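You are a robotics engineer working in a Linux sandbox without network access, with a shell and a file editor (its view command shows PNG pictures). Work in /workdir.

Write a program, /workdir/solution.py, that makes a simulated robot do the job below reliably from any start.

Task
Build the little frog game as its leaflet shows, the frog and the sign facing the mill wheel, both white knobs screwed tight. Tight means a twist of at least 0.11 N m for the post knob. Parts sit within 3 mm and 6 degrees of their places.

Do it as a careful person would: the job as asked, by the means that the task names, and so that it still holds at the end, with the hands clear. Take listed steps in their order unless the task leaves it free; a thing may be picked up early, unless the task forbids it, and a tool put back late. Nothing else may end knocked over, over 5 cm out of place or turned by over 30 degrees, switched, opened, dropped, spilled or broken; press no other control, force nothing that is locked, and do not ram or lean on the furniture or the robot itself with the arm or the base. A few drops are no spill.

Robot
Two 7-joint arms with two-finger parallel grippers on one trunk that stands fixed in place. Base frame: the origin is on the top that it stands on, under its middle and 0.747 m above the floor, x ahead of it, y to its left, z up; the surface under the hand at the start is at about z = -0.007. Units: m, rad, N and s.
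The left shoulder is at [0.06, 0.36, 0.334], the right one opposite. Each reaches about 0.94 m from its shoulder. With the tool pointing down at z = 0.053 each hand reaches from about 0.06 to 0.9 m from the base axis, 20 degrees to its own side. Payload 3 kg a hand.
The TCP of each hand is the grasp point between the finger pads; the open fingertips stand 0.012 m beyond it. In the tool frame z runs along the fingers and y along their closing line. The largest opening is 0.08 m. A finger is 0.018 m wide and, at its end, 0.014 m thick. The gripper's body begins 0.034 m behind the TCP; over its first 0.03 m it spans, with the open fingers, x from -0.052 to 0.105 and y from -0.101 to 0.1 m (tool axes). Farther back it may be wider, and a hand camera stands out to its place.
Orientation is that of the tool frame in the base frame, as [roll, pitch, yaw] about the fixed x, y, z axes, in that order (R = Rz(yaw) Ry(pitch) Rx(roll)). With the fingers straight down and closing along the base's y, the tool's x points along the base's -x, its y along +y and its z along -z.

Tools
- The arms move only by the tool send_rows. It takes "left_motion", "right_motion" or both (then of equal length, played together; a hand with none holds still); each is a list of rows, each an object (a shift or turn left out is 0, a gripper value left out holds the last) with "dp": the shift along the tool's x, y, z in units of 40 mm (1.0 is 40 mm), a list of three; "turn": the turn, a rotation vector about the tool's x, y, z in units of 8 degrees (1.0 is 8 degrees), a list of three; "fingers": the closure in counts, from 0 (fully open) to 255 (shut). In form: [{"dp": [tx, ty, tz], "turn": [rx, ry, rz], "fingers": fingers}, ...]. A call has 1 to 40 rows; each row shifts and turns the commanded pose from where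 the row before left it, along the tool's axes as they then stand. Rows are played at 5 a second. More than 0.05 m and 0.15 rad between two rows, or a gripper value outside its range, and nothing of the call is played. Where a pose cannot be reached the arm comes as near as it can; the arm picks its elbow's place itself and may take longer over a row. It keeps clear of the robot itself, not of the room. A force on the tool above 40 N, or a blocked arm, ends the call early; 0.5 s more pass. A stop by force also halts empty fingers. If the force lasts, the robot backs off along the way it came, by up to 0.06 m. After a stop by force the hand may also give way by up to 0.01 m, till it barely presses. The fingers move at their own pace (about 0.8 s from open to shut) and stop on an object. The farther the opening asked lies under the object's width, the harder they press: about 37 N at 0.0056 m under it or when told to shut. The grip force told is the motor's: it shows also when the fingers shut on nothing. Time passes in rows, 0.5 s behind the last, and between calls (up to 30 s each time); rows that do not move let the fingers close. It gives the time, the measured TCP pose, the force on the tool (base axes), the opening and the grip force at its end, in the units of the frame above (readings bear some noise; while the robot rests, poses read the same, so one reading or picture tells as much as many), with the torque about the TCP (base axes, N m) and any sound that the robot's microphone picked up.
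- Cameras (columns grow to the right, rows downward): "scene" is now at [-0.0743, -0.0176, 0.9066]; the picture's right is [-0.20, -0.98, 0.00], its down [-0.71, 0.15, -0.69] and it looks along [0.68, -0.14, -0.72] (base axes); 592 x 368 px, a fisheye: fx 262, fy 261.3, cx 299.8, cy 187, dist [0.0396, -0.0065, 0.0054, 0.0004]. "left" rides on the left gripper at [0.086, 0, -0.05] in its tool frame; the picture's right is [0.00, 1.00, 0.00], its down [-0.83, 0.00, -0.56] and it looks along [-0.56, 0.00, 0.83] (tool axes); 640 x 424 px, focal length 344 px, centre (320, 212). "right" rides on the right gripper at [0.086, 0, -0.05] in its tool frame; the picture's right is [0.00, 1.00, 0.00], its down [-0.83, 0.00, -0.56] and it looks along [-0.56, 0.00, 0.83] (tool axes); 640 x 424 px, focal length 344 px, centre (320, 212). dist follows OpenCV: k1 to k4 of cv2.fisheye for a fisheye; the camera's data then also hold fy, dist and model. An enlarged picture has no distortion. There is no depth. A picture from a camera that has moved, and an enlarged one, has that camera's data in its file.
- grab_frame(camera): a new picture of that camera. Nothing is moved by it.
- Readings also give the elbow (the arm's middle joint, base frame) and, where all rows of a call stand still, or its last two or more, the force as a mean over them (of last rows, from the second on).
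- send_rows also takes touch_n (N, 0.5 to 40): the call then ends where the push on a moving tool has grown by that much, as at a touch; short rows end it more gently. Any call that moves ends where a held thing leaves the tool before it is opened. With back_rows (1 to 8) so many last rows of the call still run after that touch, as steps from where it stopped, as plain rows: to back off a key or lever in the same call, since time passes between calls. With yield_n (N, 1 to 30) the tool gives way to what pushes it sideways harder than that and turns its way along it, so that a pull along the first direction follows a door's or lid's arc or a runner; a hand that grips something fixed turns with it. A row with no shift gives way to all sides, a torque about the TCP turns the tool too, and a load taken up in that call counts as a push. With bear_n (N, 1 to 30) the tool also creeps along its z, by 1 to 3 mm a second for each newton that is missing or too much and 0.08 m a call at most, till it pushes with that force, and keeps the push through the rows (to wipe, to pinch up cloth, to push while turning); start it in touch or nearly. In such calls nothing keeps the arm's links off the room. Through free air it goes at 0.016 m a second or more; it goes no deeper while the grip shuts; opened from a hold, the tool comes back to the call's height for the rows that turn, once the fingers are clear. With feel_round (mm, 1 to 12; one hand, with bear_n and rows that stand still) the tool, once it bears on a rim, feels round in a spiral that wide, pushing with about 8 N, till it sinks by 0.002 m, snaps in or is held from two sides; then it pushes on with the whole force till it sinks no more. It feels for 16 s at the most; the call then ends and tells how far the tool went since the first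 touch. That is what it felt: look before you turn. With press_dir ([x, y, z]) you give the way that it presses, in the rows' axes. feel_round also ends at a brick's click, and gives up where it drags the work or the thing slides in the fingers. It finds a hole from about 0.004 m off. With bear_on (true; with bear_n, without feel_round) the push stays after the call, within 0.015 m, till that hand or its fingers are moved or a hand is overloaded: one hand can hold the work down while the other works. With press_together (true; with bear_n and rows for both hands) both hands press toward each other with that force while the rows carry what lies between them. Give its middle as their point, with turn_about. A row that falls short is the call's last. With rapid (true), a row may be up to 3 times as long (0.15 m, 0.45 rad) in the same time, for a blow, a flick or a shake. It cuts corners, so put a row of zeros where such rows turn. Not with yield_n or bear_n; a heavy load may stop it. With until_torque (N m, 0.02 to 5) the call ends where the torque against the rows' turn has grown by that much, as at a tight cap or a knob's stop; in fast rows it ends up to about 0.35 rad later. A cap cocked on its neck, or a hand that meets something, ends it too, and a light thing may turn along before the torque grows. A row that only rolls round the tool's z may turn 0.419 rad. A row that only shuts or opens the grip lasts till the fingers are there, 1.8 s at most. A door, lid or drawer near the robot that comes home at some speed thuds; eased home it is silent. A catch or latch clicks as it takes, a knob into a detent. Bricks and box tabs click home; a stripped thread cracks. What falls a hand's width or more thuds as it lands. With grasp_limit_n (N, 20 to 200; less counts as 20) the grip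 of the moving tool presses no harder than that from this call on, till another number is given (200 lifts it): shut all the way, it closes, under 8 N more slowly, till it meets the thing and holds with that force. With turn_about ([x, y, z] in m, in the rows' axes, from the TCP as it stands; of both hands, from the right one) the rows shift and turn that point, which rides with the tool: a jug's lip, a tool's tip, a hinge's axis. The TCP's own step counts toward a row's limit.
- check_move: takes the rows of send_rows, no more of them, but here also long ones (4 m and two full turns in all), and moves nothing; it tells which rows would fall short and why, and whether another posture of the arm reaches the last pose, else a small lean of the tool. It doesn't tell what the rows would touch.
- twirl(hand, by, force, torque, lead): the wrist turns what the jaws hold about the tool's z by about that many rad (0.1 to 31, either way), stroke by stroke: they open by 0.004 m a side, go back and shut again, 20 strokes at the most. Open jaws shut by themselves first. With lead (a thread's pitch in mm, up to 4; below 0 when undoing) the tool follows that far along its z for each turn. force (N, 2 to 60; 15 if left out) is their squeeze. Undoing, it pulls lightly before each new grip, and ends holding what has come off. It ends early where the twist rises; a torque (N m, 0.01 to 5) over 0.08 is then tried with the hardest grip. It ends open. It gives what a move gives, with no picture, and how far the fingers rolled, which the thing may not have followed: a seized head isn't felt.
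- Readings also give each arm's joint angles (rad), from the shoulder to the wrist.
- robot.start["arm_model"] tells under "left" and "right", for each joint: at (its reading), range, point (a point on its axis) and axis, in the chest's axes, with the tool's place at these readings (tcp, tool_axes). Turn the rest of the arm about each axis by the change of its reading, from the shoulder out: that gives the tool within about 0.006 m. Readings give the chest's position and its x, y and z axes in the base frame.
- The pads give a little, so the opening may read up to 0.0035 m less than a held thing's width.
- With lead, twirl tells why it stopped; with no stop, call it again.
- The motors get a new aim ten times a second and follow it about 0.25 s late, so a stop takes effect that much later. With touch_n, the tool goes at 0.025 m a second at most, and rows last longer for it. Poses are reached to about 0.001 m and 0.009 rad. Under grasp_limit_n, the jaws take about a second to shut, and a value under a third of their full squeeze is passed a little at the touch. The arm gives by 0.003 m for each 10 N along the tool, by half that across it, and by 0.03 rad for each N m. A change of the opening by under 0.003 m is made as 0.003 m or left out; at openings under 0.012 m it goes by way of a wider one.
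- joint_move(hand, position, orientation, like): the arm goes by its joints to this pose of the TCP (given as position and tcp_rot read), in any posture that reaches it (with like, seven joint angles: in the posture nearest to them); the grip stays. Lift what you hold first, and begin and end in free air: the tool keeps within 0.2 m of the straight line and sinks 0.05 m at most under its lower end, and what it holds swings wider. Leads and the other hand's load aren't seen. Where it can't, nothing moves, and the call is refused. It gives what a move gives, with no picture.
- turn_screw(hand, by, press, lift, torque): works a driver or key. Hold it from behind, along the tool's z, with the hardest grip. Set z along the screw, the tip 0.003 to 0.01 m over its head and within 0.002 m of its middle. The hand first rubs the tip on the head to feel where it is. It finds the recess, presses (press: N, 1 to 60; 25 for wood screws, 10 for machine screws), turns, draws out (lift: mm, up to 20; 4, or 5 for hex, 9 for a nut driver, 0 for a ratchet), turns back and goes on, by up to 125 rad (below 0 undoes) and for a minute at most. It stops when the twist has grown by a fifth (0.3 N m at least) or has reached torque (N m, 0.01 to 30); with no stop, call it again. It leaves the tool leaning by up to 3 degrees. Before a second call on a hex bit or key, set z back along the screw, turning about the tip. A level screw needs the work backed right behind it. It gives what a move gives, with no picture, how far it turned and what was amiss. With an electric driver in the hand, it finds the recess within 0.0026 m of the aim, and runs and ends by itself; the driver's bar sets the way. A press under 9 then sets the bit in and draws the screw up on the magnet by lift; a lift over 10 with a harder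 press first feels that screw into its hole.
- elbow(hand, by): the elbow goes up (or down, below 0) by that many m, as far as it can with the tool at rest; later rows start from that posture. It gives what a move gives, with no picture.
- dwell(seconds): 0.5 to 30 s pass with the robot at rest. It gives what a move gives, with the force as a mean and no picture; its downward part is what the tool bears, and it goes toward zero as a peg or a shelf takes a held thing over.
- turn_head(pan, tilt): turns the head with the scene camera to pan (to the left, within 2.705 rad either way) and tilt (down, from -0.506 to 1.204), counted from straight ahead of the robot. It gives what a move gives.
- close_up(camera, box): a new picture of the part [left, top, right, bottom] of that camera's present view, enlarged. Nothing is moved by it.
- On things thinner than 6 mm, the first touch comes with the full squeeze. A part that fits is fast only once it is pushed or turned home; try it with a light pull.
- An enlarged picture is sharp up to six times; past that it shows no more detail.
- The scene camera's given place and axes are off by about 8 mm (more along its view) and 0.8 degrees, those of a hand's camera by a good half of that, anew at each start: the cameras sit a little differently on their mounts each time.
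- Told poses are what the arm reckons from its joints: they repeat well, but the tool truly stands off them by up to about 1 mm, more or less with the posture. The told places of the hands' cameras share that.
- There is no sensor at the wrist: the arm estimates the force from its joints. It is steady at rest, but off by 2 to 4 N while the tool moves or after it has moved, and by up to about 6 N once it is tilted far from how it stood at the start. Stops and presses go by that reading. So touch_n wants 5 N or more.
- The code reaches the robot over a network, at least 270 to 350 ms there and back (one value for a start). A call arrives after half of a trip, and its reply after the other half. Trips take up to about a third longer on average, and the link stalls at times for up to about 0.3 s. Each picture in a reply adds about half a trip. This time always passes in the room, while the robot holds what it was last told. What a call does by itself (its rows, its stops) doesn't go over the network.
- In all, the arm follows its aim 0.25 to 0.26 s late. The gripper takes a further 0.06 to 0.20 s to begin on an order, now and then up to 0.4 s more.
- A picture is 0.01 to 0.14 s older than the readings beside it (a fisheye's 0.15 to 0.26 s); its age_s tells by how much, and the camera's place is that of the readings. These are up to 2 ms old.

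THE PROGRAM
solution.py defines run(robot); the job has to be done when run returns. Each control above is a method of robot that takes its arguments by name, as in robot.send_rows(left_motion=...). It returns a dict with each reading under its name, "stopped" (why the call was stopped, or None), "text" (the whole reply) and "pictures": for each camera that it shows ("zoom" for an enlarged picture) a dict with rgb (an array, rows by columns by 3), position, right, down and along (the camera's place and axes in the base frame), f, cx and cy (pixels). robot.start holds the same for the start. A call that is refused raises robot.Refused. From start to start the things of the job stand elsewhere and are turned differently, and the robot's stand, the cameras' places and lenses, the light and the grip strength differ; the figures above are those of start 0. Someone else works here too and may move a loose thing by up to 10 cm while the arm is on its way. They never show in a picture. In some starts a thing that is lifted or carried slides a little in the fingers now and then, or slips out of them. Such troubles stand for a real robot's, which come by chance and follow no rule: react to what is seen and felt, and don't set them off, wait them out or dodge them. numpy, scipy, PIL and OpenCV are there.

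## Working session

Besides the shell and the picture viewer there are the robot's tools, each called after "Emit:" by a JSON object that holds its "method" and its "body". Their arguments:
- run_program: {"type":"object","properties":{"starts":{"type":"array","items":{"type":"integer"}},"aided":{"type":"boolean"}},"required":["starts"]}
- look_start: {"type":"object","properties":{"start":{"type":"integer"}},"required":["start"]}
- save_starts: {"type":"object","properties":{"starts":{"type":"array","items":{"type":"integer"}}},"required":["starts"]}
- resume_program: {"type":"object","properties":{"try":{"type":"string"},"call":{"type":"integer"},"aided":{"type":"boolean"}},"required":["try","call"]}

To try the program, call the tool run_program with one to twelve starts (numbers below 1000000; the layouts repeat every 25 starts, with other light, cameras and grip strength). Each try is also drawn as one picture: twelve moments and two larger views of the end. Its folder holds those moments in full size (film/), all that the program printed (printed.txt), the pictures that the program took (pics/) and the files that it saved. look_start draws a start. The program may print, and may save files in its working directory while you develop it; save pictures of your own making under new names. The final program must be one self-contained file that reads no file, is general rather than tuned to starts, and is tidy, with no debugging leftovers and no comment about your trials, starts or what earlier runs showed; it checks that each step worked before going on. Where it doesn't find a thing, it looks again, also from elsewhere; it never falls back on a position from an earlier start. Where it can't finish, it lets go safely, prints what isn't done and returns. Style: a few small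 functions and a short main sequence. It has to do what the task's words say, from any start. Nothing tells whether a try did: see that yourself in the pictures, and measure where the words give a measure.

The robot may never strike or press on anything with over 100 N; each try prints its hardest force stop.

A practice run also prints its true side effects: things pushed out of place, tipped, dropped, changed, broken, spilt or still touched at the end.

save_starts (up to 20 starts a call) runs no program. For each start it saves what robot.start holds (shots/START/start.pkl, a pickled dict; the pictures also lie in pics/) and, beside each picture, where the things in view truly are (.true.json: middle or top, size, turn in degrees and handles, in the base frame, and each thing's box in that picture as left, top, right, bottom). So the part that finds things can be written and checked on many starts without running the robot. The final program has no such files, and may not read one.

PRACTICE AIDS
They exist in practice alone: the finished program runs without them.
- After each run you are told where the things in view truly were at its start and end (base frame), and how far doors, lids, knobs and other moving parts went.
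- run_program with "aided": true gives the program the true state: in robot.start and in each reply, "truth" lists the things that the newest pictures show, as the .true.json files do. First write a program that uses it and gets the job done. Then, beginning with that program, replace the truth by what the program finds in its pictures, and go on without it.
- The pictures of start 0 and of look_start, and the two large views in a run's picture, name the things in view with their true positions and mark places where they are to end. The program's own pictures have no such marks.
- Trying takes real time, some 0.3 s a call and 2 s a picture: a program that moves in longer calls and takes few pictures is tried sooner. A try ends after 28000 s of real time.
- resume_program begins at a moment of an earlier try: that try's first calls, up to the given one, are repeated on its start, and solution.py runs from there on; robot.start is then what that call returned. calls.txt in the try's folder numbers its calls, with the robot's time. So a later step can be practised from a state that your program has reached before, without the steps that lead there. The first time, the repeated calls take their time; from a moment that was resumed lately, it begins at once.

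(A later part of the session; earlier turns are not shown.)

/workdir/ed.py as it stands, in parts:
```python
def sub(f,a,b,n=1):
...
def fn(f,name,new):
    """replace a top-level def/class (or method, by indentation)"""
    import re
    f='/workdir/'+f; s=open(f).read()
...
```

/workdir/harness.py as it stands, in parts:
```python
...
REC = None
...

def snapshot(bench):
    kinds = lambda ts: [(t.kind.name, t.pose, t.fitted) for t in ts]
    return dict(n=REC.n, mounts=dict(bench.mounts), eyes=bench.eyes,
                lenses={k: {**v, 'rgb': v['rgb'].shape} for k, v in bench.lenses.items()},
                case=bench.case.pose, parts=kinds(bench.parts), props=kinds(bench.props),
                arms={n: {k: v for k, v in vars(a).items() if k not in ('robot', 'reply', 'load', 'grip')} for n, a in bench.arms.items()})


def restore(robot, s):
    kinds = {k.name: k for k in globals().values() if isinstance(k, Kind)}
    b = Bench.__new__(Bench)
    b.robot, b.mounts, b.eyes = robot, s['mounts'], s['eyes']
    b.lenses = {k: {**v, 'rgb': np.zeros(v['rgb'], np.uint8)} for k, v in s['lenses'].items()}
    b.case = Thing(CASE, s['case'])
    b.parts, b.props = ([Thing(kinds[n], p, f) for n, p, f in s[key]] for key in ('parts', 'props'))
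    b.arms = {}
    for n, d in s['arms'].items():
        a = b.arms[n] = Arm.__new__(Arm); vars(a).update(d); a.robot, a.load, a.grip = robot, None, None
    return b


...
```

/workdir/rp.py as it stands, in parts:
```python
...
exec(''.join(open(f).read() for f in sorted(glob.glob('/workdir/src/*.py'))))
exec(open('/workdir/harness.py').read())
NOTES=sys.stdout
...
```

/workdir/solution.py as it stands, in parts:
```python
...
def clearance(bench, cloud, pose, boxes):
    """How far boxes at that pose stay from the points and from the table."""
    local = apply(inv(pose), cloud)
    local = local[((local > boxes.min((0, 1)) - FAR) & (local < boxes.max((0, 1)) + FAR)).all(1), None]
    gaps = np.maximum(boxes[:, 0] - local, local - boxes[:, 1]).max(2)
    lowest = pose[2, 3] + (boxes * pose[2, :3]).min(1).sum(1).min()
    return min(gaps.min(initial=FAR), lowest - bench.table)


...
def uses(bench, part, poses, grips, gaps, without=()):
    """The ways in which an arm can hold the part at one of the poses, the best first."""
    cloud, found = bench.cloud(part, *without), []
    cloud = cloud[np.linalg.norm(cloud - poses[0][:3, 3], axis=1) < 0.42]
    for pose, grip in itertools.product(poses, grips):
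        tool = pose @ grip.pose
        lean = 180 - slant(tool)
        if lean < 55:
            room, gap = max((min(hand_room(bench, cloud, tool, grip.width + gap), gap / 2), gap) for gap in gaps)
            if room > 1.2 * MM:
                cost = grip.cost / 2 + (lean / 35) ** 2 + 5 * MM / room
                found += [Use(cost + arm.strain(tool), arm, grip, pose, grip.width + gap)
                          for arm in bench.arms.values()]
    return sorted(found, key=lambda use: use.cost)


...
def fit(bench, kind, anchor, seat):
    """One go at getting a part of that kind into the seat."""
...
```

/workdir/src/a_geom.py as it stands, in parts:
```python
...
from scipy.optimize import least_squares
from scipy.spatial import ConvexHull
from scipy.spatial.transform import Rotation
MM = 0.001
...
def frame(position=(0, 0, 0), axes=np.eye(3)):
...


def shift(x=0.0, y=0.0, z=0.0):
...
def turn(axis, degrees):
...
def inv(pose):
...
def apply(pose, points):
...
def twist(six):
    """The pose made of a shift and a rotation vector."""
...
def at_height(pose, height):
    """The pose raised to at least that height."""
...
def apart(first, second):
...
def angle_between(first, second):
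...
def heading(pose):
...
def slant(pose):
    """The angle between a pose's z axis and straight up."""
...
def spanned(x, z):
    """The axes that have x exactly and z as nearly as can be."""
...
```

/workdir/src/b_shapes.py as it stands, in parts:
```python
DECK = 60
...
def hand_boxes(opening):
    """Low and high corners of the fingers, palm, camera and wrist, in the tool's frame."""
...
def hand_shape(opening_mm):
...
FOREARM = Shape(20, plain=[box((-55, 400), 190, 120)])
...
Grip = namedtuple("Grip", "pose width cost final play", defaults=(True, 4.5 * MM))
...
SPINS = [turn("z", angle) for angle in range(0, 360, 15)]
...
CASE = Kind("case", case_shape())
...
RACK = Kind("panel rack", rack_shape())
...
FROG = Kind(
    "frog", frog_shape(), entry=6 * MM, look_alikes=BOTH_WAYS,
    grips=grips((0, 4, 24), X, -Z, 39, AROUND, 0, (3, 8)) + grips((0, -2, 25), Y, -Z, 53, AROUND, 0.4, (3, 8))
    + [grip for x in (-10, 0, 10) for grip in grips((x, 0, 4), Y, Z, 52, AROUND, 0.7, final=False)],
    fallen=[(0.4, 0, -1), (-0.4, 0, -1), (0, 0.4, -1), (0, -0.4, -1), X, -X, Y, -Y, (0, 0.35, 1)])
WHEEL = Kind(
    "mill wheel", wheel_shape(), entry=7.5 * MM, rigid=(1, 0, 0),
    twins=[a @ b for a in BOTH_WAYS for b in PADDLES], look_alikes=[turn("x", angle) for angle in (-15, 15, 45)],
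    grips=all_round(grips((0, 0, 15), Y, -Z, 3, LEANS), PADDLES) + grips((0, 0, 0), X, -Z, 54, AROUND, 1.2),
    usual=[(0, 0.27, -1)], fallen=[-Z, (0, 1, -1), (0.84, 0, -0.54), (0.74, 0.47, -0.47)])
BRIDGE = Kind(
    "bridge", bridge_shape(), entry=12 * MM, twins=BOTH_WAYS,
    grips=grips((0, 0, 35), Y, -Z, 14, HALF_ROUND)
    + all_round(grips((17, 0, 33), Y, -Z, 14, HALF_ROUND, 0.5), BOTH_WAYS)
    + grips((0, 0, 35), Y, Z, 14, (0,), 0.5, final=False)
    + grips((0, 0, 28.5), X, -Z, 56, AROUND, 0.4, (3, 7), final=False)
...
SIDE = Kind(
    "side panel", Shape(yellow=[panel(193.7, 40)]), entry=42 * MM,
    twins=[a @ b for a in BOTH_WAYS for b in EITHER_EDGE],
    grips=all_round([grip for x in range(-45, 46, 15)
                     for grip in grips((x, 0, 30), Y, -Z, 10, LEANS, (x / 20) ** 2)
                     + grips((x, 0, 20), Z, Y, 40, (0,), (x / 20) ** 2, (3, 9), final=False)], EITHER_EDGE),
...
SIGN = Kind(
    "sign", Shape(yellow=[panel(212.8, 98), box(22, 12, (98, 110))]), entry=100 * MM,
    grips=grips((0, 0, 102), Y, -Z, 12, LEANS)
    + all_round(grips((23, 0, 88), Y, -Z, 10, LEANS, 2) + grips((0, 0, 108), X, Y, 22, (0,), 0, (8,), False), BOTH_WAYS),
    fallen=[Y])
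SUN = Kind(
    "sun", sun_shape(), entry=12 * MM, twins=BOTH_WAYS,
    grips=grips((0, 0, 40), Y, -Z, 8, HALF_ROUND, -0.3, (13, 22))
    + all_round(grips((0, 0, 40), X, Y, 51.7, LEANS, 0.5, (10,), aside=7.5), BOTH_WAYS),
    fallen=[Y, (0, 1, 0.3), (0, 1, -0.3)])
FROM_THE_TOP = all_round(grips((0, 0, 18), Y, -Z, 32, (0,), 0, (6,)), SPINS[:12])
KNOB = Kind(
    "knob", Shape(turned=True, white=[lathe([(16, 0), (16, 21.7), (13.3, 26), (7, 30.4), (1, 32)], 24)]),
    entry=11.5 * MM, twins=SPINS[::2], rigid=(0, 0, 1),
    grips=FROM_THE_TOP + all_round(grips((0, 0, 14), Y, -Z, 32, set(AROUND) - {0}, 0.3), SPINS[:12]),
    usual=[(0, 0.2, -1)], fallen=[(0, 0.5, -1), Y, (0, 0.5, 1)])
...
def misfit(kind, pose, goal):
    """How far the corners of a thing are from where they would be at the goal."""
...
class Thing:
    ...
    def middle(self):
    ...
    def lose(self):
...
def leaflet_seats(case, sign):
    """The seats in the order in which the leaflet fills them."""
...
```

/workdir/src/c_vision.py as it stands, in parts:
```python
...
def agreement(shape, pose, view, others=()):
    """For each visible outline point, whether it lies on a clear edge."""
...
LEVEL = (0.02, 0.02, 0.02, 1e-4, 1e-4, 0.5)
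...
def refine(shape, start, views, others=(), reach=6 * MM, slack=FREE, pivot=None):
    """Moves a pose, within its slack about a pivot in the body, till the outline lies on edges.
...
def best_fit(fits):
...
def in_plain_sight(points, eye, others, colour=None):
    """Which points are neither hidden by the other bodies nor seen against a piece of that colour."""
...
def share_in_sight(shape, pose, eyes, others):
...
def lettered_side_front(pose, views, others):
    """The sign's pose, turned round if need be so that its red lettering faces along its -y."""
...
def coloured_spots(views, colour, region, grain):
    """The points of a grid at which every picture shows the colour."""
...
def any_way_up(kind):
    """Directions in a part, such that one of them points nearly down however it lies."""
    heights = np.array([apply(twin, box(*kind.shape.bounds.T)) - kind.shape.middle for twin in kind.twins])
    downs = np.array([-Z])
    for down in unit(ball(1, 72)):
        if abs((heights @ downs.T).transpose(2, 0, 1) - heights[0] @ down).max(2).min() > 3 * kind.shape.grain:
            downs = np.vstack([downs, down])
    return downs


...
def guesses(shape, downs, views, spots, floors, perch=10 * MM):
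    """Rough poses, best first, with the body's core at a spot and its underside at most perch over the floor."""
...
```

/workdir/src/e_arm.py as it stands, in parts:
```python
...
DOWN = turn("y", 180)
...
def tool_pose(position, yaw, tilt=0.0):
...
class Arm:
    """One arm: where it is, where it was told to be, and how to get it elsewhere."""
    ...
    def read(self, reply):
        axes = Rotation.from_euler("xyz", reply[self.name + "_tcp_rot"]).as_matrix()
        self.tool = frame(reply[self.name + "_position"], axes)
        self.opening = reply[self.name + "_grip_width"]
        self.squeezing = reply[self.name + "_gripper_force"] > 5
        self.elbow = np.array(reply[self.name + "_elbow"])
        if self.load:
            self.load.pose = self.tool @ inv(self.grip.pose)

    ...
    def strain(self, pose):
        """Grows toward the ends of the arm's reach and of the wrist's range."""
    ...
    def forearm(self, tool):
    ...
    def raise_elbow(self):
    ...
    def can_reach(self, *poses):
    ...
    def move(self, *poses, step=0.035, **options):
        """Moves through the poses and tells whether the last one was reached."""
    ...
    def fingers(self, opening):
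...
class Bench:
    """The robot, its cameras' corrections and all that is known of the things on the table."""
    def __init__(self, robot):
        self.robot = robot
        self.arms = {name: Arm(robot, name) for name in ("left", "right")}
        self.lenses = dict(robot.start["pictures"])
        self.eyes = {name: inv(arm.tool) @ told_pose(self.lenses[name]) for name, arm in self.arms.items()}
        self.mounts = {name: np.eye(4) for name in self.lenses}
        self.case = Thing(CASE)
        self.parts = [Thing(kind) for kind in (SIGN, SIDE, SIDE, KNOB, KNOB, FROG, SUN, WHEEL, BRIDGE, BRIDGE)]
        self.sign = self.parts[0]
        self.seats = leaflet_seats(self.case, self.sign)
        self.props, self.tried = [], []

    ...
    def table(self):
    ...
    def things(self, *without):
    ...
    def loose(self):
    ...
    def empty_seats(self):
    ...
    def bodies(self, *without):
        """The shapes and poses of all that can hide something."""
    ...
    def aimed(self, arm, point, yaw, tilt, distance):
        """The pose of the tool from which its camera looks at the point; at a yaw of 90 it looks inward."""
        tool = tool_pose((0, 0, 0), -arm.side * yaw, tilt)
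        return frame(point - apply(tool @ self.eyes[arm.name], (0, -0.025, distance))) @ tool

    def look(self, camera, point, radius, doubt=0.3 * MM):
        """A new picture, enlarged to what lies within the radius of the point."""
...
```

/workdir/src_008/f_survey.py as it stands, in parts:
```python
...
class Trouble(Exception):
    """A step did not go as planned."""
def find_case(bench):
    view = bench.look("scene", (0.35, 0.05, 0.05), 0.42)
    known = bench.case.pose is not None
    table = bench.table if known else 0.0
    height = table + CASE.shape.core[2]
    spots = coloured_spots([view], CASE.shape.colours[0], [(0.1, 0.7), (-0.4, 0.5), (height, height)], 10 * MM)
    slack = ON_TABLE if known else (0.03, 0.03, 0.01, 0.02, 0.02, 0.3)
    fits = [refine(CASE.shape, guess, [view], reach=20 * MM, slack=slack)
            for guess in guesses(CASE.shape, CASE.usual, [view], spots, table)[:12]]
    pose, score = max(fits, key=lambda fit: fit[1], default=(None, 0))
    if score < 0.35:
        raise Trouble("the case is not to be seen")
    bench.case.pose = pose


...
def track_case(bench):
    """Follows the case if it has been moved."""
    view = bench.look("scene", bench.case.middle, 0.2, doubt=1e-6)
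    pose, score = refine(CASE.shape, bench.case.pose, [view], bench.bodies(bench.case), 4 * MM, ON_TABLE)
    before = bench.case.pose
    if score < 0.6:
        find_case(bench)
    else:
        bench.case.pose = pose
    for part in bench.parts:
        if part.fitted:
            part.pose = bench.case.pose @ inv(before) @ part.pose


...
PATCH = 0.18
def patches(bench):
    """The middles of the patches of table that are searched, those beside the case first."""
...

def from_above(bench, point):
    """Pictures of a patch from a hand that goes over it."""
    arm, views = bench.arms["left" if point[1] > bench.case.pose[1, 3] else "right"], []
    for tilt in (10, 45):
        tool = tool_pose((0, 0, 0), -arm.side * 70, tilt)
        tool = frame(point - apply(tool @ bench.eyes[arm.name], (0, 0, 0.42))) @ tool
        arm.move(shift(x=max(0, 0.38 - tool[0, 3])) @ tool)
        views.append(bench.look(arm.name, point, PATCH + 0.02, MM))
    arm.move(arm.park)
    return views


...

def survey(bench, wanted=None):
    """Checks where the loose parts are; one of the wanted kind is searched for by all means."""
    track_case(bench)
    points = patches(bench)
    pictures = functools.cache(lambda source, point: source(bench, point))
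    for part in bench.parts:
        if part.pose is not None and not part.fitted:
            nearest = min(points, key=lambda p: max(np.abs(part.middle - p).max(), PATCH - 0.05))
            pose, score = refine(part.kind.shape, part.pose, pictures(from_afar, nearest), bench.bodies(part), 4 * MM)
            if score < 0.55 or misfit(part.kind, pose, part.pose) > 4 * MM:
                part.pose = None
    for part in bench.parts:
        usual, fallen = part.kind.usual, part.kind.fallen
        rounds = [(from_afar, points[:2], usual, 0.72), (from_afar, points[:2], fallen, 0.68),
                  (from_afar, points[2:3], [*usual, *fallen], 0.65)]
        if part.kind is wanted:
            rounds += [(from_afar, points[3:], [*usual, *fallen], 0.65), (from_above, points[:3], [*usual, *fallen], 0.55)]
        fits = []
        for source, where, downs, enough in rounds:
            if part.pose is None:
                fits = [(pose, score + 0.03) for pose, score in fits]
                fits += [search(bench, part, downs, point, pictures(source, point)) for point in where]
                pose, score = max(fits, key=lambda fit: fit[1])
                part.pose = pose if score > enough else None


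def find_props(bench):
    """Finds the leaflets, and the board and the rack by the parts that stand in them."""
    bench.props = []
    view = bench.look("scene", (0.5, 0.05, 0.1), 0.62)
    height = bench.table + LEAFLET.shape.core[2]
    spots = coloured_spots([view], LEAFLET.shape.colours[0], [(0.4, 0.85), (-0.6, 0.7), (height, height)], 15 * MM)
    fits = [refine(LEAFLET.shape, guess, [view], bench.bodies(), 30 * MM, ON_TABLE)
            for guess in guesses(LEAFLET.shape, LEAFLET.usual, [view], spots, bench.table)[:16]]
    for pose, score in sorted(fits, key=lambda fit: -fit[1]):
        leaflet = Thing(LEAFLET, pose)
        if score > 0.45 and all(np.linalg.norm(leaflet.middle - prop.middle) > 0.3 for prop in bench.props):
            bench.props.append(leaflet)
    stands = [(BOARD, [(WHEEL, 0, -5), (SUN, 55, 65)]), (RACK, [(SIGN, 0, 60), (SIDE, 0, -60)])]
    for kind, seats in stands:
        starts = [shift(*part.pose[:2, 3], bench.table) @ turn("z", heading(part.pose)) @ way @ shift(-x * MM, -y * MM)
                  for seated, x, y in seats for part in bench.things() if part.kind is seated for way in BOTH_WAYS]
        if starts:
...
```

View /workdir/v/a.png

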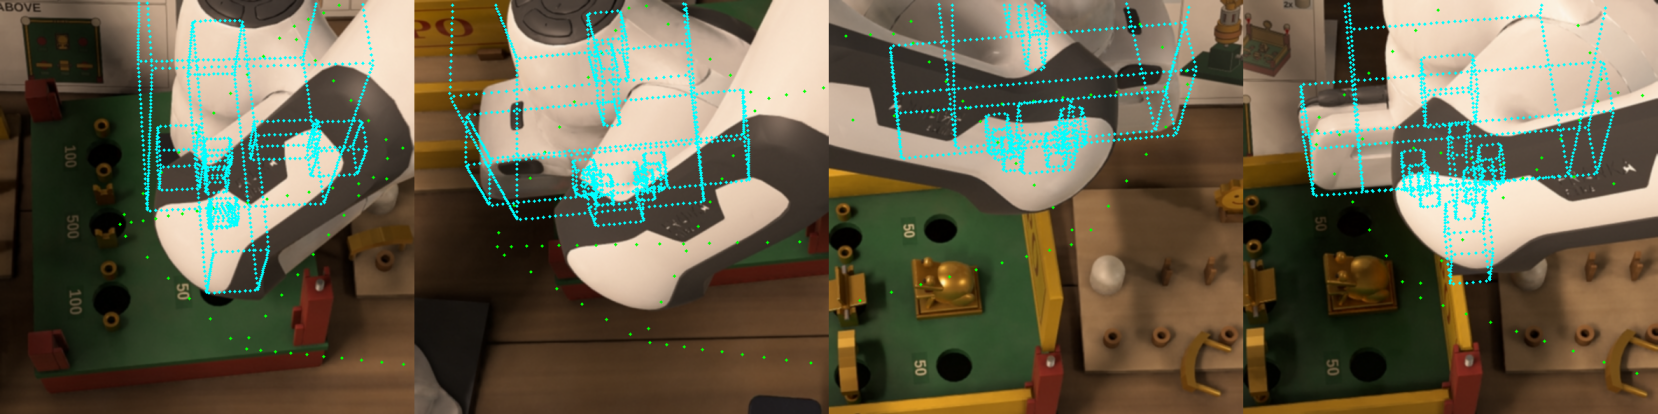

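```bash
cd /workdir && cat > e1.py <<'E'
from ed import *
sub('src/c_vision.py','.min() > 3 * kind.shape.grain:','.min() > 6 * MM + kind.shape.grain:')
sub('src/f_survey.py','''        tool = tool_pose((0, 0, 0), -arm.side * yaw, tilt)
        arm.move(frame(centre - apply(tool @ bench.eyes[arm.name], (0, -0.025, 0.36))) @ tool)
''','''        arm.move(bench.aimed(arm, centre, yaw, tilt, 0.36))
''')
sub('src/f_survey.py','''    pose, score = max(fits, key=lambda fit: fit[1], default=(None, 0))
    if score < 0.35''','''    pose, score = best_fit(fits)
    if score < 0.35''')
sub('src/f_survey.py','''    for part in bench.parts:
        if part.fitted:
            part.pose = bench.case.pose @ inv(before) @ part.pose
''','''    for seat in bench.seats:
        if seat.part:
            seat.part.pose = bench.case.pose @ inv(before) @ seat.part.pose
''')
fn('src/f_survey.py','from_above','''
def from_above(bench, point):
    """Pictures of a patch from a hand that goes over it."""
    arm, views = bench.arms["left" if point[1] > bench.case.pose[1, 3] else "right"], []
    for tilt in (10, 45):
        tool = at_height(bench.aimed(arm, point, 70, tilt, 0.42), 0.32)
        arm.move(shift(x=max(0, 0.38 - tool[0, 3])) @ tool)
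        views.append(bench.look(arm.name, point, PATCH + 0.02, MM))
    arm.move(arm.park)
    return views
''')
fn('src/f_survey.py','search','''
def search(bench, part, downs, perch, point, views):
    """The pose of the part that best explains the pictures of a patch, and its score."""
    shape, others, eyes = part.kind.shape, bench.bodies(part), [view.pose for view in views]
    region = [(point[0] - PATCH, point[0] + PATCH), (point[1] - PATCH, point[1] + PATCH),
              (bench.table + 3 * MM, bench.table + 0.115 + perch)]
    spots = coloured_spots(views, shape.colours[0], region, shape.grain)
    spots = spots[np.any([in_plain_sight(spots, eye, others, shape.colours[0]) for eye in eyes], axis=0)]
    on_case = (abs(apply(inv(bench.case.pose), spots)[:, :2]) < CASE.shape.bounds[1, :2]).all(1)
    starts = [seat.goal @ way for seat in bench.empty_seats()[:1] if seat.kind is part.kind
              for way in part.kind.look_alikes]
    starts += guesses(shape, downs, views, spots, bench.table + on_case * DECK * MM, perch)[:300]
    fits, tried = [], []
    for start in starts:
        core = apply(start, shape.core)
        fresh = len(tried) < 24 and sum(np.linalg.norm(core - old) < 4 * shape.grain for old in tried) < 8
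        if fresh and share_in_sight(shape, start, eyes, others) > 0.35:
            tried.append(core)
            pose, score = refine(shape, start, views, others, 2.2 * shape.grain)
            doubts = sum(kind is part.kind and misfit(kind, pose, old) < 8 * MM for kind, old in bench.mirages)
            fits.append((pose, score * min(1, 1.6 * share_in_sight(shape, pose, eyes, others)) - 0.06 * doubts))
    return best_fit(fits)


def hunt(bench, part, pictures, keen):
    """Searches for a part where it is likeliest first; if keen, in the end everywhere and in any attitude."""
    points = patches(bench)
    near = points[:3] if part.lost_at is None else [(*part.lost_at[:2], bench.table + 0.03)]
    usual, fallen, anyhow = part.kind.usual, part.kind.fallen, any_way_up(part.kind)
    rounds = [(from_afar, near[:2], usual, 0.78), (from_afar, near, [*usual, *fallen], 0.76 if keen else 0.66)]
    if keen:
        rounds += [(from_afar, near, anyhow, 0.7), (from_above, near, anyhow, 0.64),
                   (from_afar, points, [*usual, *fallen], 0.62), (from_above, points[:3], anyhow, 0.5)]
    fits = []
    for source, where, downs, enough in rounds:
        perch = 0.04 if downs is anyhow else 0.01
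        fits = [(pose, score + 0.02) for pose, score in fits]
        fits += [search(bench, part, downs, perch, point, pictures(source, point)) for point in where]
        pose, score = best_fit(fits)
        if score > enough:
            return pose
    return None
''')
fn('src/f_survey.py','survey','''
def survey(bench, wanted=None):
    """Checks where the loose parts are, and searches for those that are not where they were."""
    track_case(bench)
    points = patches(bench)
    pictures = functools.cache(lambda source, point: source(bench, point))

    def pictures_of(part):
        return pictures(from_afar, min(points, key=lambda p: max(np.abs(part.middle - p).max(), PATCH - 0.05)))

    for part in bench.loose():
        if part.pose is not None:
            pose, score = refine(part.kind.shape, part.pose, pictures_of(part), bench.bodies(part), 4 * MM)
            if score < (0.55 if misfit(part.kind, pose, part.pose) < 4 * MM else 0.78):
                part.lose()
            else:
                part.pose = pose
    for part in bench.loose():
        if part.pose is None:
            part.pose = hunt(bench, part, pictures, keen=part.kind is wanted)
    if bench.sign.pose is not None and bench.sign in bench.loose():
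        bench.sign.pose = lettered_side_front(bench.sign.pose, pictures_of(bench.sign), bench.bodies(bench.sign))
''')
sub('src/f_survey.py','[(WHEEL, 0, -5), (SUN, 55, 65)]','[(WHEEL, 0, -5), (SUN, 55, 65), (BRIDGE, 55, -71), (BRIDGE, -55, -71)]')
sub('src/f_survey.py',', (RACK, [(SIGN',',\n              (RACK, [(SIGN')
sub('src/e_arm.py','self.props, self.tried = [], []','self.props, self.tried, self.mirages = [], [], []')
E
python e1.py
cat > src/g_plan.py <<'E'


# ---------------------------------------------------------------- choosing grips and paths

FAR = 30 * MM
STANDOFF = 45 * MM


@dataclass(eq=False)
class Hold:
    """An arm holding a part by a grip at a pose, and how wide the fingers may open there."""
    arm: Arm
    grip: Grip
    pose: np.ndarray
    opening: float
    cost: float

    @property
    def tool(self):
        return self.pose @ self.grip.pose


def total_cost(way):
    return sum(hold.cost for hold in way)


def gap_to(cloud, pose, boxes):
    """How far boxes at that pose stay from the points."""
    local = apply(inv(pose), cloud)
    local = local[((local > boxes.min((0, 1)) - FAR) & (local < boxes.max((0, 1)) + FAR)).all(1), None]
    return np.maximum(boxes[:, 0] - local, local - boxes[:, 1]).max(2).min(initial=FAR)


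def clearance(bench, cloud, pose, boxes):
    """How far boxes at that pose stay from the points and from the table."""
    height = pose[2, 3] + (boxes * pose[2, :3]).min(1).sum(1).min() - bench.table
    return height if height < 0 else min(height, gap_to(cloud, pose, boxes))


def swept_hand(opening):
    """The room taken by a hand that comes and goes along its fingers."""
    return hand_boxes(opening) - [(0, 0, STANDOFF), (0, 0, 0)]


def forearm_clear(cloud, arm, tool):
    return gap_to(cloud[cloud[:, 2] > tool[2, 3]], arm.forearm(tool), FOREARM.bounds[None]) > 10 * MM


def route(bench, arm, end):
    """The lowest way to the end on which the hand and its load pass well over everything."""
    load = arm.load
    cloud, hand = bench.cloud(load, bench.other(arm).load), hand_boxes(arm.opening)

    def clear(tool):
        return clearance(bench, cloud, tool, hand) > 0.02 and forearm_clear(cloud, arm, tool) and (
            not load or clearance(bench, cloud, tool @ inv(arm.grip.pose), load.kind.shape.bounds[None]) > 0.02)

    for height in np.arange(min(arm.aim[2, 3], end[2, 3], 0.4), 0.42, 0.02):
        bends = [at_height(arm.aim, height), at_height(end, height)]
        if all(map(clear, [*bends, *arm.between(bends, swing=0.25)])):
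            break
    return [*bends, end]


def holds_at(bench, part, poses, grips, gaps=(10 * MM,), without=()):
    """The ways in which an arm can hold the part at one of the poses, the best first."""
    everything, found = bench.cloud(part, *without), []
    for pose in poses:
        cloud = everything[np.linalg.norm(everything - pose[:3, 3], axis=1) < 0.42]
        for grip in grips:
            tool = pose @ grip.pose
            lean = 180 - slant(tool)
            if lean > 55:
                continue
            room, gap = max((min(clearance(bench, cloud, tool, swept_hand(grip.width + gap)), gap / 2), gap)
                            for gap in gaps)
            for arm in bench.arms.values():
                if room > 1.2 * MM and forearm_clear(cloud, arm, tool):
                    failures = sum(old.arm is arm and apart(old.tool, tool) < 0.012
                                   and angle_between(old.tool, tool) < 25 for old in bench.tried)
                    cost = grip.cost / 2 + (lean / 35) ** 2 + 5 * MM / room + arm.strain(tool) + failures
                    found.append(Hold(arm, grip, pose, grip.width + gap, cost))
    return sorted(found, key=lambda hold: hold.cost)


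def pick_ups(bench, part, grips=None, without=()):
    return holds_at(bench, part, [part.pose], grips or part.kind.grips, (7 * MM, 11 * MM, 16 * MM), without)


def set_downs(bench, part, poses):
    return holds_at(bench, part, poses, [grip for grip in part.kind.grips if grip.final])


def reachable(way):
    """Whether each arm gets to its holds in turn."""
    for arm, holds in itertools.groupby(way, key=lambda hold: hold.arm):
        poses = []
        for hold in holds:
            above = at_height(hold.tool @ shift(z=-0.1), 0.22)
            poses += [above, hold.tool, above]
        if not arm.can_reach(*poses):
            return False
    return True


def best_way(ways):
    """The cheapest of the chains of holds that is in reach."""
    out_of_reach = set()
    hopeful = (way for way in sorted(ways, key=total_cost) if out_of_reach.isdisjoint(way))
    for way in itertools.islice(hopeful, 40):
        if reachable(way):
            return way
        out_of_reach.add(next((hold for hold in way[:-1] if not reachable([hold])), way[-1]))
    return None


def direct_ways(picks, places):
    return [(pick, place) for pick in picks for place in places if pick.arm is place.arm and pick.grip is place.grip]


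def hands_keep_apart(first, second):
    """Whether two hands can have these grips on one part."""
    return 60 < slant(inv(first.pose) @ second.pose) < 155 and all(
        gap_to(apply(a.pose, hand_shape(round(a.width / MM)).cloud), b.pose, swept_hand(b.width + 12 * MM)) > 12 * MM
        for a, b in ((first, second), (second, first)))


def meetings(bench, cloud, part, pick, place):
    """Pairs of holds over the case, from either side, by which a part passes from one hand to the other."""
    giving, taking = pick.grip.pose[:3, 2], place.grip.pose[:3, 2]
    level = turn("z", 90 * pick.arm.side) @ inv(frame(axes=spanned(taking - giving, -taking - giving)))
    for height, yaw, roll in itertools.product((0.22, 0.28, 0.34), (0, -25, 25), (0, -25)):
        pose = shift(0.42, 0, height) @ turn("z", yaw) @ turn("y", roll) @ level @ frame(-pick.grip.pose[:3, 3])
        pair = [Hold(hold.arm, hold.grip, pose, hold.grip.width + 12 * MM,
                     hold.arm.strain(pose @ hold.grip.pose) + 4 * height + (2 - slant(pose @ hold.grip.pose) / 90) ** 2)
                for hold in (pick, place)]
        if clearance(bench, cloud, pose, part.kind.shape.bounds[None]) > 0.025 and all(
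                clearance(bench, cloud, hold.tool, swept_hand(0.08)) > 0.025 for hold in pair):
            yield pair


def handover_ways(bench, part, picks, places):
    fits = functools.cache(lambda first, second: hands_keep_apart(by_id[first], by_id[second]))
    by_id, cloud = {id(hold.grip): hold.grip for hold in picks + places}, bench.cloud(part)
    pairs = sorted(((pick, place) for pick in picks for place in places if pick.arm is not place.arm), key=total_cost)
    pairs = (pair for pair in pairs[:3000] if fits(id(pair[0].grip), id(pair[1].grip)))
    return [(pick, *pair, place) for pick, place in itertools.islice(pairs, 12)
            for pair in meetings(bench, cloud, part, pick, place)]


def rough_grips(part):
    """Grips from above right across a part, for one that lies at an odd angle."""
    shape, found = part.kind.shape, []
    for along, spin, pitch in itertools.product((0, -0.25, 0.25), SPINS, (0, -25, 25)):
        point = apply(part.pose, shape.middle + along * shape.bounds[1, 0] * X)
        tool = inv(part.pose) @ frame(point) @ spin @ DOWN @ turn("y", pitch)
        points = apply(inv(tool), shape.cloud)
        between = points[abs(points[:, 0]) < 10 * MM]
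        low, high = between.min(0), between.max(0)
        width, top = high[1] - low[1], between[[between[:, 1].argmin(), between[:, 1].argmax()], 2].mean()
        if width < 0.062:
            found += [Grip(tool @ shift(0, low[1] + width / 2, min(top - depth, low[2] + 0.025)), width,
                           4 * abs(along) + (width + depth) / 0.01, final=False, play=width)
                      for depth in (0, 4 * MM, 8 * MM)]
    return found


def free_places(bench, part, attitude):
    """Poses on the bare table, not far from the part, with room all round for a hand."""
    cloud = bench.cloud(part)[::10]
    spots = np.mgrid[0.18:0.58:0.02, -0.44:0.49:0.02].reshape(2, -1).T
    for arm in bench.arms.values():
        spots = spots[np.linalg.norm(spots - arm.shoulder[:2], axis=1) > 0.28]
    attitude = frame(axes=attitude[:3, :3]) @ frame(-part.kind.shape.middle)
    body = apply(attitude, part.kind.shape.cloud)
    low, tall = (cKDTree(points[:, :2]) for points in (cloud, cloud[cloud[:, 2] > bench.table + 0.04]))
    rated = []
    for spin in SPINS[::2]:
        print_ = spots[:, None] + apply(spin, body[::len(body) // 40])[:, :2]
        room = np.minimum(low.query(print_)[0].min(1), tall.query(spots)[0] - 0.08)
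        merit = np.minimum(room, 0.05) - 0.03 * np.linalg.norm(spots - part.middle[:2], axis=1)
        merit -= np.maximum(abs(print_[..., 1]).max(1) - 0.48, 0)
        rated.append((merit.max(), shift(*spots[merit.argmax()], bench.table - body[:, 2].min()) @ spin @ attitude))
    best = max(merit for merit, _ in rated)
    return [pose for merit, pose in rated if merit > best - 0.02]


def way_to_stand_free(bench, part, picks):
    """How to stand the part up on the bare table, where it can be gripped anew."""
    handy = list({id(pick.grip): pick.grip for pick in picks if slant(pick.grip.pose) > 125}.values())[:40]
    return best_way(direct_ways(picks, holds_at(bench, part, free_places(bench, part, np.eye(4)), handy)))


def way_along_rack(bench):
    """How to set the sign aside in the rack, so that a hand gets at the panel in front of it."""
    sign, poses = bench.sign, []
    for rack in [prop for prop in bench.props if prop.kind is RACK]:
        along, across, _ = apply(inv(sign.pose), rack.pose[:3, 3])
        poses += [sign.pose @ shift(along + x, y) for y in (0, np.copysign(0.12, across)) for x in (0.098, -0.098)]
        poses = [pose for pose in poses if gap_to(bench.cloud(sign, rack), pose, SIGN.shape.bounds[None]) > 8 * MM]
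    poses = [pose for pose in poses if apart(pose, sign.pose) > 0.02]
    return best_way(direct_ways(pick_ups(bench, sign), set_downs(bench, sign, poses[:1])))
E
cat > src/h_work.py <<'E'


# ---------------------------------------------------------------- looking at a part closely

SNUG = (2 * MM, 2 * MM, 2 * MM, 0.004, 0.004, 0.006)
LOOSE = (5 * MM, 5 * MM, 5 * MM, 0.1, 0.1, 0.1)
PINCHED = (5 * MM, 0.7 * MM, 5 * MM, 0.006, 0.1, 0.006)


def look_closely(bench, arm, part, earlier):
    """Corrects the part's pose by a new picture from the hand and the earlier ones."""
    shape, others = part.kind.shape, bench.bodies(part)
    views = [*earlier, bench.look(arm.name, part.middle, shape.radius + 0.025)]
    pose, _ = refine(shape, part.pose, views, others)
    if slant(pose) < 3:
        pose, _ = refine(shape, frame(pose[:3, 3]) @ turn("z", heading(pose)), views, others, 2 * MM, LEVEL)
    marks = agreement(shape, refine(shape, pose, views[-1:], others, 2 * MM)[0], views[-1], others)
    if marks.sum() < 0.45 * len(marks):
        bench.mirages.append((part.kind, part.pose))
        part.lose()
        raise Trouble(f"the {part.kind.name} is not where it was seen")
    part.pose = pose
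    return views


def watch(bench, arm, part, pose, tool=None):
    """Brings an idle hand to where its camera sees the part at that pose, past the tool that holds it."""
    shape, cloud = part.kind.shape, bench.cloud(part)
    others = [(thing.kind.shape, thing.pose) for thing in bench.things(part)]
    others += [] if tool is None else [(hand_shape(round(bench.other(arm).opening / MM)), tool)]

    def cost(post):
        eye = post @ bench.eyes[arm.name]
        face_on = 0 if tool is None else abs(eye[:3, 2] @ tool[:3, 1])
        return arm.strain(post) / 2 - 3 * share_in_sight(shape, pose, [eye], others) - 2 * face_on

    posts = [bench.aimed(arm, apply(pose, shape.middle), *stance)
             for stance in itertools.product(range(30, 151, 20), (-15, -28), (0.36, 0.44))]
    posts = [post for post in posts if clearance(bench, cloud, post, swept_hand(0.08)) >= FAR]
    post = next(filter(arm.can_reach, sorted(posts, key=cost)[:8]), None)
    if post is not None:
        arm.fingers(0.08)
        arm.move(*route(bench, arm, post))


def all_views(bench, part, anchor=None):
    """Pictures of the part from all three cameras, each corrected by how it shows the anchor."""
    views = []
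    for camera in bench.lenses:
        view = bench.look(camera, part.middle - (0, 0, 0.015), part.kind.shape.radius + 0.04)
        view.doubt = 0.0006 * apart(view.pose, part.pose)
        if anchor:
            seen, score = refine(anchor.kind.shape, anchor.pose, [view], bench.bodies(anchor), 3 * MM, SNUG)
            view.pose = anchor.pose @ inv(seen) @ view.pose if score > 0.3 else view.pose
        views.append(view)
    return views


def check_hold(arm):
    if not arm.holds(arm.grip._replace(play=arm.grip.width)):
        part, arm.load = arm.load, None
        part.lose()
        raise Trouble(f"the {part.kind.name} slipped from the fingers")


def measure_hold(bench, arm, anchor=None):
    """Sees how the part lies in the fingers, where it may have slid or swung."""
    check_hold(arm)
    part, grip = arm.load, arm.grip
    views, fits = all_views(bench, part, anchor), []
    freedom = (PINCHED, grip.pose) if grip.width < 15 * MM else (LOOSE,)
    for swing, slide in itertools.product((0, -12, 12, -25, 25), (0, 8 * MM)):
        start = arm.tool @ turn("y", swing) @ shift(z=slide) @ inv(grip.pose)
        pose, score = refine(part.kind.shape, start, views, bench.bodies(part), 5 * MM, *freedom)
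        fits.append((pose, score + 0.05 * (not fits)))
        if score > 0.72:
            break
    pose, score = best_fit(fits)
    if score < 0.45:
        raise Trouble(f"the {part.kind.name} cannot be made out in the fingers")
    part.pose, arm.grip = pose, grip._replace(pose=inv(pose) @ arm.tool)


def sits_in(bench, seat, part):
    """Looks whether the part sits in the seat, the right way round."""
    kind, others = part.kind, bench.bodies(part)
    part.pose = seat.goal
    views = all_views(bench, part, seat.anchor)
    pose, score = best_fit([refine(kind.shape, seat.goal @ way, views, others, 5 * MM, LOOSE)
                            for way in kind.look_alikes])
    part.pose = lettered_side_front(pose, views, others) if kind is SIGN else pose
    if score < 0.45 or misfit(kind, part.pose, seat.goal) > 3.5 * MM:
        part.lose()
    return part.pose is not None


# ---------------------------------------------------------------- taking and setting down

def travel(bench, arm, tool):
    arrived = arm.move(*route(bench, arm, tool))
    if arm.load:
        check_hold(arm)
    if not arrived:
        raise Trouble(f"the {arm.name} hand was stopped on its way")
    arm.raise_elbow()


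def back_off(arm, distance=0.06):
    arm.move(arm.aim @ shift(z=-distance), step=15 * MM)


def let_go(arm, distance=0.06):
    arm.load = None
    arm.fingers(max(arm.opening + 10 * MM, 14 * MM))
    back_off(arm, distance)


def close_in(arm, tool, name):
    """Slides the open fingers round a part, gently."""
    arm.move(tool @ shift(z=5 * MM - STANDOFF), tool, step=4 * MM, touch_n=8)
    if apart(arm.tool, tool) > 4 * MM:
        back_off(arm)
        raise Trouble(f"the fingers met something on their way to the {name}")


def take(bench, part, hold):
    """Grips the part where it lies, or where the other hand offers it."""
    arm, grip, other = hold.arm, hold.grip, bench.other(hold.arm)
    arm.fingers(max(hold.opening, 14 * MM))
    views = [bench.look(camera, part.middle, part.kind.shape.radius + 0.03, MM)
             for camera in ["scene"] + [other.name] * (other.load is part)]
    travel(bench, arm, part.pose @ grip.pose @ shift(z=-0.11))
    views = look_closely(bench, arm, part, views)
    arm.move(part.pose @ grip.pose @ shift(z=-STANDOFF), step=15 * MM)
    look_closely(bench, arm, part, views)
    close_in(arm, part.pose @ grip.pose, part.kind.name)
    arm.fingers(0)
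    if not arm.holds(grip):
        let_go(arm)
        raise Trouble(f"the fingers missed the {part.kind.name}")
    arm.load, arm.grip = part, grip
    if other.load is part:
        let_go(other, 0.12)
        travel(bench, other, other.park)
    else:
        arm.move(shift(z=STANDOFF) @ arm.aim, step=5 * MM, touch_n=15)
    check_hold(arm)


def fetch(bench, part, way):
    """Gets the part into the hand and the grip with which the way ends."""
    bench.tried += way
    take(bench, part, way[0])
    if len(way) == 4:
        travel(bench, way[1].arm, way[1].tool)
        take(bench, part, way[2])


def lower(arm, goal, height, touch_n=7):
    """Brings the load slowly to that height over the goal, or till it touches."""
    return arm.move(shift(z=height) @ goal @ arm.grip.pose, step=2 * MM, touch_n=touch_n)


def set_aside(bench, part, way):
    arm, goal = way[-1].arm, way[-1].pose
    fetch(bench, part, way)
    travel(bench, arm, shift(z=0.03) @ goal @ arm.grip.pose)
    measure_hold(bench, arm)
    arm.move(shift(z=0.022) @ goal @ arm.grip.pose)
    lower(arm, goal, -1.5 * MM, touch_n=6)
    let_go(arm)


def lay_down(bench, arm):
    """Lays the load on the bare table, however it hangs in the fingers."""
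    part = arm.load
    part.pose = arm.tool @ inv(arm.grip.pose)
    tools = [pose @ arm.grip.pose for pose in free_places(bench, part, DOWN @ inv(arm.grip.pose))]
    tool = next(filter(arm.can_reach, sorted(tools, key=arm.strain)), arm.aim)
    above = at_height(shift(z=0.02) @ tool, bench.table + part.kind.shape.radius)
    arm.move(*route(bench, arm, above))
    arm.move(shift(z=bench.table + 0.014 - arm.aim[2, 3]) @ arm.aim, step=4 * MM, touch_n=6)
    let_go(arm)
    part.lose()


def stand_back(bench):
    """Empties the hands and parks them."""
    for arm in sorted(bench.arms.values(), key=lambda arm: (bool(arm.load), -arm.aim[2, 3])):
        if arm.load:
            lay_down(bench, arm)
        if apart(arm.aim, arm.park) > 0.01:
            arm.move(*route(bench, arm, arm.park))
            arm.raise_elbow()
        if arm.opening < 0.07:
            arm.fingers(0.08)


# ---------------------------------------------------------------- filling the seats

TIGHT = 0.2
DITHER = [(0, 0), (0, 0), (1, 0), (-1, 0), (0, 1), (0, -1), (1, 1), (-1, -1), (1, -1), (-1, 1)]


def insert(bench, arm, goal, anchor):
    """Lowers the load into its seat, looks on the way whether it goes in, and lets go."""
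    part, entry = arm.load, arm.load.kind.entry
    off_the_tall_post = frame(-0.01 * bench.case.pose[:3, 1] * (part.kind is SIDE))
    travel(bench, arm, off_the_tall_post @ shift(z=entry + 0.02) @ goal @ arm.grip.pose)
    watch(bench, bench.other(arm), part, shift(z=entry) @ goal, shift(z=entry) @ goal @ arm.grip.pose)
    measure_hold(bench, arm, anchor)
    for x, y in DITHER:
        mark = anchor.pose @ shift(x * MM, y * MM) @ inv(anchor.pose) @ goal
        arm.move(shift(z=entry + 3 * MM) @ mark @ arm.grip.pose, step=5 * MM)
        measure_hold(bench, arm, anchor)
        arm.move(shift(z=entry + 2 * MM) @ mark @ arm.grip.pose)
        lower(arm, mark, entry - 4.5 * MM)
        measure_hold(bench, arm, anchor)
        if misfit(part.kind, part.pose, shift(z=entry - 6 * MM) @ goal) < 4 * MM:
            if part.kind is not KNOB:
                lower(arm, goal, -2 * MM, touch_n=12)
            let_go(arm)
            return
    raise Trouble(f"the {part.kind.name} does not go in")


def screw_tight(bench, knob, goal, arms):
    """Turns a knob that sits on its stud till it has twice stood the twist."""
    holds = holds_at(bench, knob, [shift(z=6 * MM) @ goal], FROM_THE_TOP)
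    way = best_way([[hold] for hold in holds if hold.arm in arms])
    if not way:
        raise Trouble("the knob on its post is out of reach")
    arm, tool, stops = way[0].arm, way[0].tool, 0
    arm.fingers(0.046)
    travel(bench, arm, tool @ shift(z=-STANDOFF))
    close_in(arm, tool, "knob")
    for torque in [TIGHT] * 6 + [0.75 * TIGHT] * 2:
        reply = bench.robot.twirl(hand=arm.name, by=12, force=15, torque=torque, lead=1.0)
        arm.read(reply)
        arm.aim = arm.tool
        stops = stops + 1 if "torque" in (reply["stopped"] or "") else 0
        if stops == 2 or "nothing" in (reply["stopped"] or ""):
            break
        if arm.tool[2, 3] < tool[2, 3] - 7 * MM:
            arm.move(shift(z=2 * MM) @ arm.aim)
    back_off(arm)
    if stops < 2:
        knob.lose()
        raise Trouble("the knob did not come tight")


def clear_the_way(bench, part, places):
    """Moves the part, or the sign that stands in the hand's way, so that a better grip becomes possible."""
    sign = bench.sign
    if part.kind is SIDE and sign.pose is not None and direct_ways(pick_ups(bench, part, without=[sign]), places):
        if way := way_along_rack(bench):
            return set_aside(bench, sign, way)
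    picks = pick_ups(bench, part)
    if part.kind in (FROG, KNOB) and (way := way_to_stand_free(bench, part, picks)):
        return set_aside(bench, part, way)
    way = best_way([[pick] for pick in picks + pick_ups(bench, part, rough_grips(part))])
    if not way:
        bench.mirages.append((part.kind, part.pose))
        part.lose()
        raise Trouble(f"the {part.kind.name} cannot be gripped")
    fetch(bench, part, way)
    return lay_down(bench, way[0].arm)


def free_a_knob(bench):
    """Sets aside a knob that no hand would get at once the game is built; tells whether there was one."""
    for knob in bench.loose():
        if knob.kind is KNOB and knob.pose is not None:
            props = bench.props
            bench.props = props + finished_game(bench)
            shut_in = not best_way([[pick] for pick in pick_ups(bench, knob) if pick.cost < 5])
            bench.props = props
            if shut_in and (way := way_to_stand_free(bench, knob, pick_ups(bench, knob))):
                set_aside(bench, knob, way)
                return True
    return False


def fill(bench, seat):
    """One go at getting a part into the seat, or at making that possible."""
    kind = seat.kind
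    survey(bench, kind)
    if kind in (SIDE, SIGN, SUN) and seat.tries < 4 and free_a_knob(bench):
        return
    parts = [part for part in bench.loose() if part.kind is kind and part.pose is not None]
    if not parts:
        raise Trouble(f"no {kind.name} is to be seen")
    part = min(parts, key=lambda part: misfit(kind, part.pose, seat.goal))
    arms = list(bench.arms.values())
    if misfit(kind, part.pose, seat.goal) > (8.5 if kind is KNOB else 3.5) * MM:
        places = set_downs(bench, part, [seat.goal @ twin for twin in kind.twins])
        part, way = choose(bench, parts, places)
        if not way:
            clear_the_way(bench, part, places)
            return
        fetch(bench, part, way)
        insert(bench, way[-1].arm, way[-1].pose, seat.anchor)
        arms = [way[-1].arm]
    if kind is KNOB:
        screw_tight(bench, part, seat.goal, arms)
    if not sits_in(bench, seat, part):
        raise Trouble(f"the {kind.name} does not sit right")
    seat.part = part


def check_seats(bench):
    """Looks whether the fitted parts still sit in their seats, and from near by before giving one up."""
    for seat in bench.seats:
        if seat.part and seat.anchor.pose is not None and not sits_in(bench, seat, seat.part):
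            for arm in bench.arms.values():
                watch(bench, arm, seat.part, seat.goal)
            if not sits_in(bench, seat, seat.part):
                print(f"The {seat.kind.name} is no longer in its seat.")
                seat.part = None


def attempt(step, bench, *arguments):
    """Does a step and stands back; tells whether it went without trouble."""
    try:
        step(bench, *arguments)
        return True
    except (Trouble, bench.robot.Refused) as trouble:
        print(f"Trouble: {trouble}.")
        return False
    finally:
        if bench.case.pose is not None:
            stand_back(bench)


def run(robot):
    bench = Bench(robot)
    if any(attempt(get_ready, bench) and attempt(find_props, bench) for _ in range(3)):
        while bench.empty_seats() and (seat := bench.empty_seats()[0]).tries < 10:
            seat.tries += 1
            if not attempt(fill, bench, seat) or not bench.empty_seats():
                attempt(check_seats, bench)
    missing = [seat.kind.name for seat in bench.empty_seats()]
    print(f"Not fitted: {', '.join(missing)}." if missing else "The frog game is built.")
E
cat >> src/g_plan.py <<'E'


def choose(bench, parts, places):
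    """The part that is easiest to bring to one of the places, and the way; by a single hand if need not be two."""
    picks = {part: pick_ups(bench, part) for part in parts}
    owner = {pick: part for part in parts for pick in picks[part]}
    way = best_way(direct_ways(owner, places))
    if not way:
        way = best_way([way for part in parts for way in handover_ways(bench, part, picks[part], places)])
    return (owner[way[0]], way) if way else (max(parts, key=lambda part: len(picks[part])), None)


def finished_game(bench):
    """The parts as they will stand in the end."""
    sign = Thing(SIGN, next(seat.goal for seat in bench.seats if seat.kind is SIGN))
    return [Thing(seat.kind, seat.goal) for seat in leaflet_seats(bench.case, sign)]
E
cat > e1.py <<'E'
from ed import *
sub('src/a_geom.py','import ConvexHull','import ConvexHull, cKDTree')
sub('src/f_survey.py','''    bench.props = []
    view''','''    bench.props = []
    survey(bench)
    view''')
sub('src/g_plan.py','print_','footprint',3)
sub('src/e_arm.py','''        self.squeezing = reply[self.name + "_gripper_force"] > 5\n''','')
fn('harness.py','snapshot','''
def snapshot(bench):
    kinds = lambda ts: [(t.kind.name, t.pose, t.lost_at) for t in ts]
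    return dict(n=REC.n, mounts=dict(bench.mounts), eyes=bench.eyes,
                lenses={k: {**v, 'rgb': v['rgb'].shape} for k, v in bench.lenses.items()},
                case=bench.case.pose, parts=kinds(bench.parts), props=kinds(bench.props),
                seats=[bench.parts.index(s.part) if s.part else None for s in bench.seats],
                arms={n: {k: v for k, v in vars(a).items() if k not in ('robot', 'reply', 'load', 'grip')} for n, a in bench.arms.items()})
''')
sub('harness.py','''    b.arms = {}
''','''    b.arms, b.tried, b.mirages, b.sign = {}, [], [], b.parts[0]
    b.seats = leaflet_seats(b.case, b.sign)
    for seat, k in zip(b.seats, s.get('seats', ())): seat.part = None if k is None else b.parts[k]
    for t in b.parts + b.props: t.lost_at = None if isinstance(t.lost_at, bool) else t.lost_at
''')
sub('harness.py','robot, None, None\n','robot, None, None\n        a.shoulder = np.r_[a.shoulder[:2], 0.334]\n')
E
python e1.py; cat > t.py <<'E'
exec(open('rp.py').read())
Arm.can_reach=lambda self,*p: max(map(self.strain,p))<6
def ln(h): return 180-slant(h.tool)
def desc(w): return f"{total_cost(w):.1f}"+''.join(h.arm.name[0] for h in w[::2])+' '+'/'.join(f"{ln(h):.0f}" for h in w)+(f" x{w[0].grip.pose[0,3]*1e3:.0f}" if abs(w[0].grip.pose[0,3])>0.008 else '')
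def set_aside(b,part,way): o.append(f"(aside {part.kind.name} {desc(way)} {np.round(way[-1].pose[:2,3],2)})"); part.pose=way[-1].pose
def fetch(b,part,way): o.append(f"(ROUGH {desc(way)})"); raise Trouble('rough')
for s in map(int,sys.argv[1:]):
    b=restore(None,pickle.load(open(f'v/snap{s}.pkl','rb')))
    o=[];t0=time.time()
    for seat in b.seats:
        kind=seat.kind
        for k in range(4):
            if kind is SIDE and free_a_knob(b): continue
            parts=[p for p in b.loose() if p.kind is kind]
            places=set_downs(b,parts[0],[seat.goal@t for t in kind.twins])
            part,way=choose(b,parts,places)
            if way: o.append(kind.name[:4]+' '+desc(way)); break
            try: clear_the_way(b,part,places)
            except Trouble as e: o.append(f'!!{e}'); break
        part.pose,seat.part=seat.goal,part
    print(s,round(time.time()-t0),' | '.join(o),flush=True)
E
export OMP_NUM_THREADS=1; (timeout 560 python t.py 0 1 2 > v/o1.txt 2>&1 &  timeout 560 python t.py 3 5 8 > v/o2.txt 2>&1; wait); cat v/o1.txt v/o2.txt
```

```text
0 83 frog 2.8r 0/0 | mill 2.0l 16/0 | brid 1.7l 0/0 | (ROUGH 2.8l 0 x10) | !!rough | side 2.9r 15/15 | (aside sign 1.8l 0/0 [0.46 0.46]) | side 5.7r 15/15 x31 | sign 2.2l 0/0 | sun 1.8r 1/0 | knob 2.2r 22/0 | knob 3.8r 14/15
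1 68 frog 2.2r 0/0 | mill 2.4l 16/0 | brid 1.9l 0/0 | brid 3.1l 15/15 | side 2.1r 0/0 | (aside sign 1.9l 0/0 [0.43 0.34]) | side 5.2l 14/15 x-31 | sign 2.7l 0/0 | sun 1.8r 1/0 | knob 2.0r 2/0 | knob 2.3l 3/0
2 80 frog 2.5l 1/0 | mill 2.0l 15/0 | brid 1.8l 0/0 | brid 3.3l 11/0 | side 2.4r 0/0 | (aside sign 2.1l 0/0 [0.4  0.41]) | side 3.1l 15/15 | sign 1.9l 0/0 | sun 1.9r 2/0 | knob 2.1r 3/0 | knob 2.3l 22/0
3 98 frog 2.6r 16/0 | mill 2.2l 16/0 | brid 3.1l 0/0 | (ROUGH 2.8l 25) | !!rough | side 2.6r 0/0 x-15 | (aside sign 2.9l 15/15 [0.36 0.39]) | side 5.9r 30/30 x-16 | sign 3.0l 0/0 | sun 2.0r 1/0 | knob 3.2l 1/0 | knob 3.8l 16/15
5 88 frog 2.2r 11/15 | mill 2.2r 16/0 | brid 2.1r 0/0 | brid 2.2l 12/0 | side 3.6r 0/0 x-15 | (aside sign 2.1l 0/0 [0.39 0.47]) | side 6.2r 30/30 x-16 | sign 2.2l 0/0 | sun 1.9r 0/0 | knob 1.9r 2/0 | knob 1.9r 1/0
8 81 frog 3.8l 25/0 | mill 2.0l 16/0 | brid 3.5r 15/15 x18 | (ROUGH 2.4l 25) | !!rough | side 2.6r 14/15 | (aside sign 2.0l 1/1 [0.4  0.46]) | side 5.2r 14/15 x31 | sign 1.9l 1/0 | sun 1.8r 1/0 | knob 2.4r 24/0 | knob 4.8r 14/15
```

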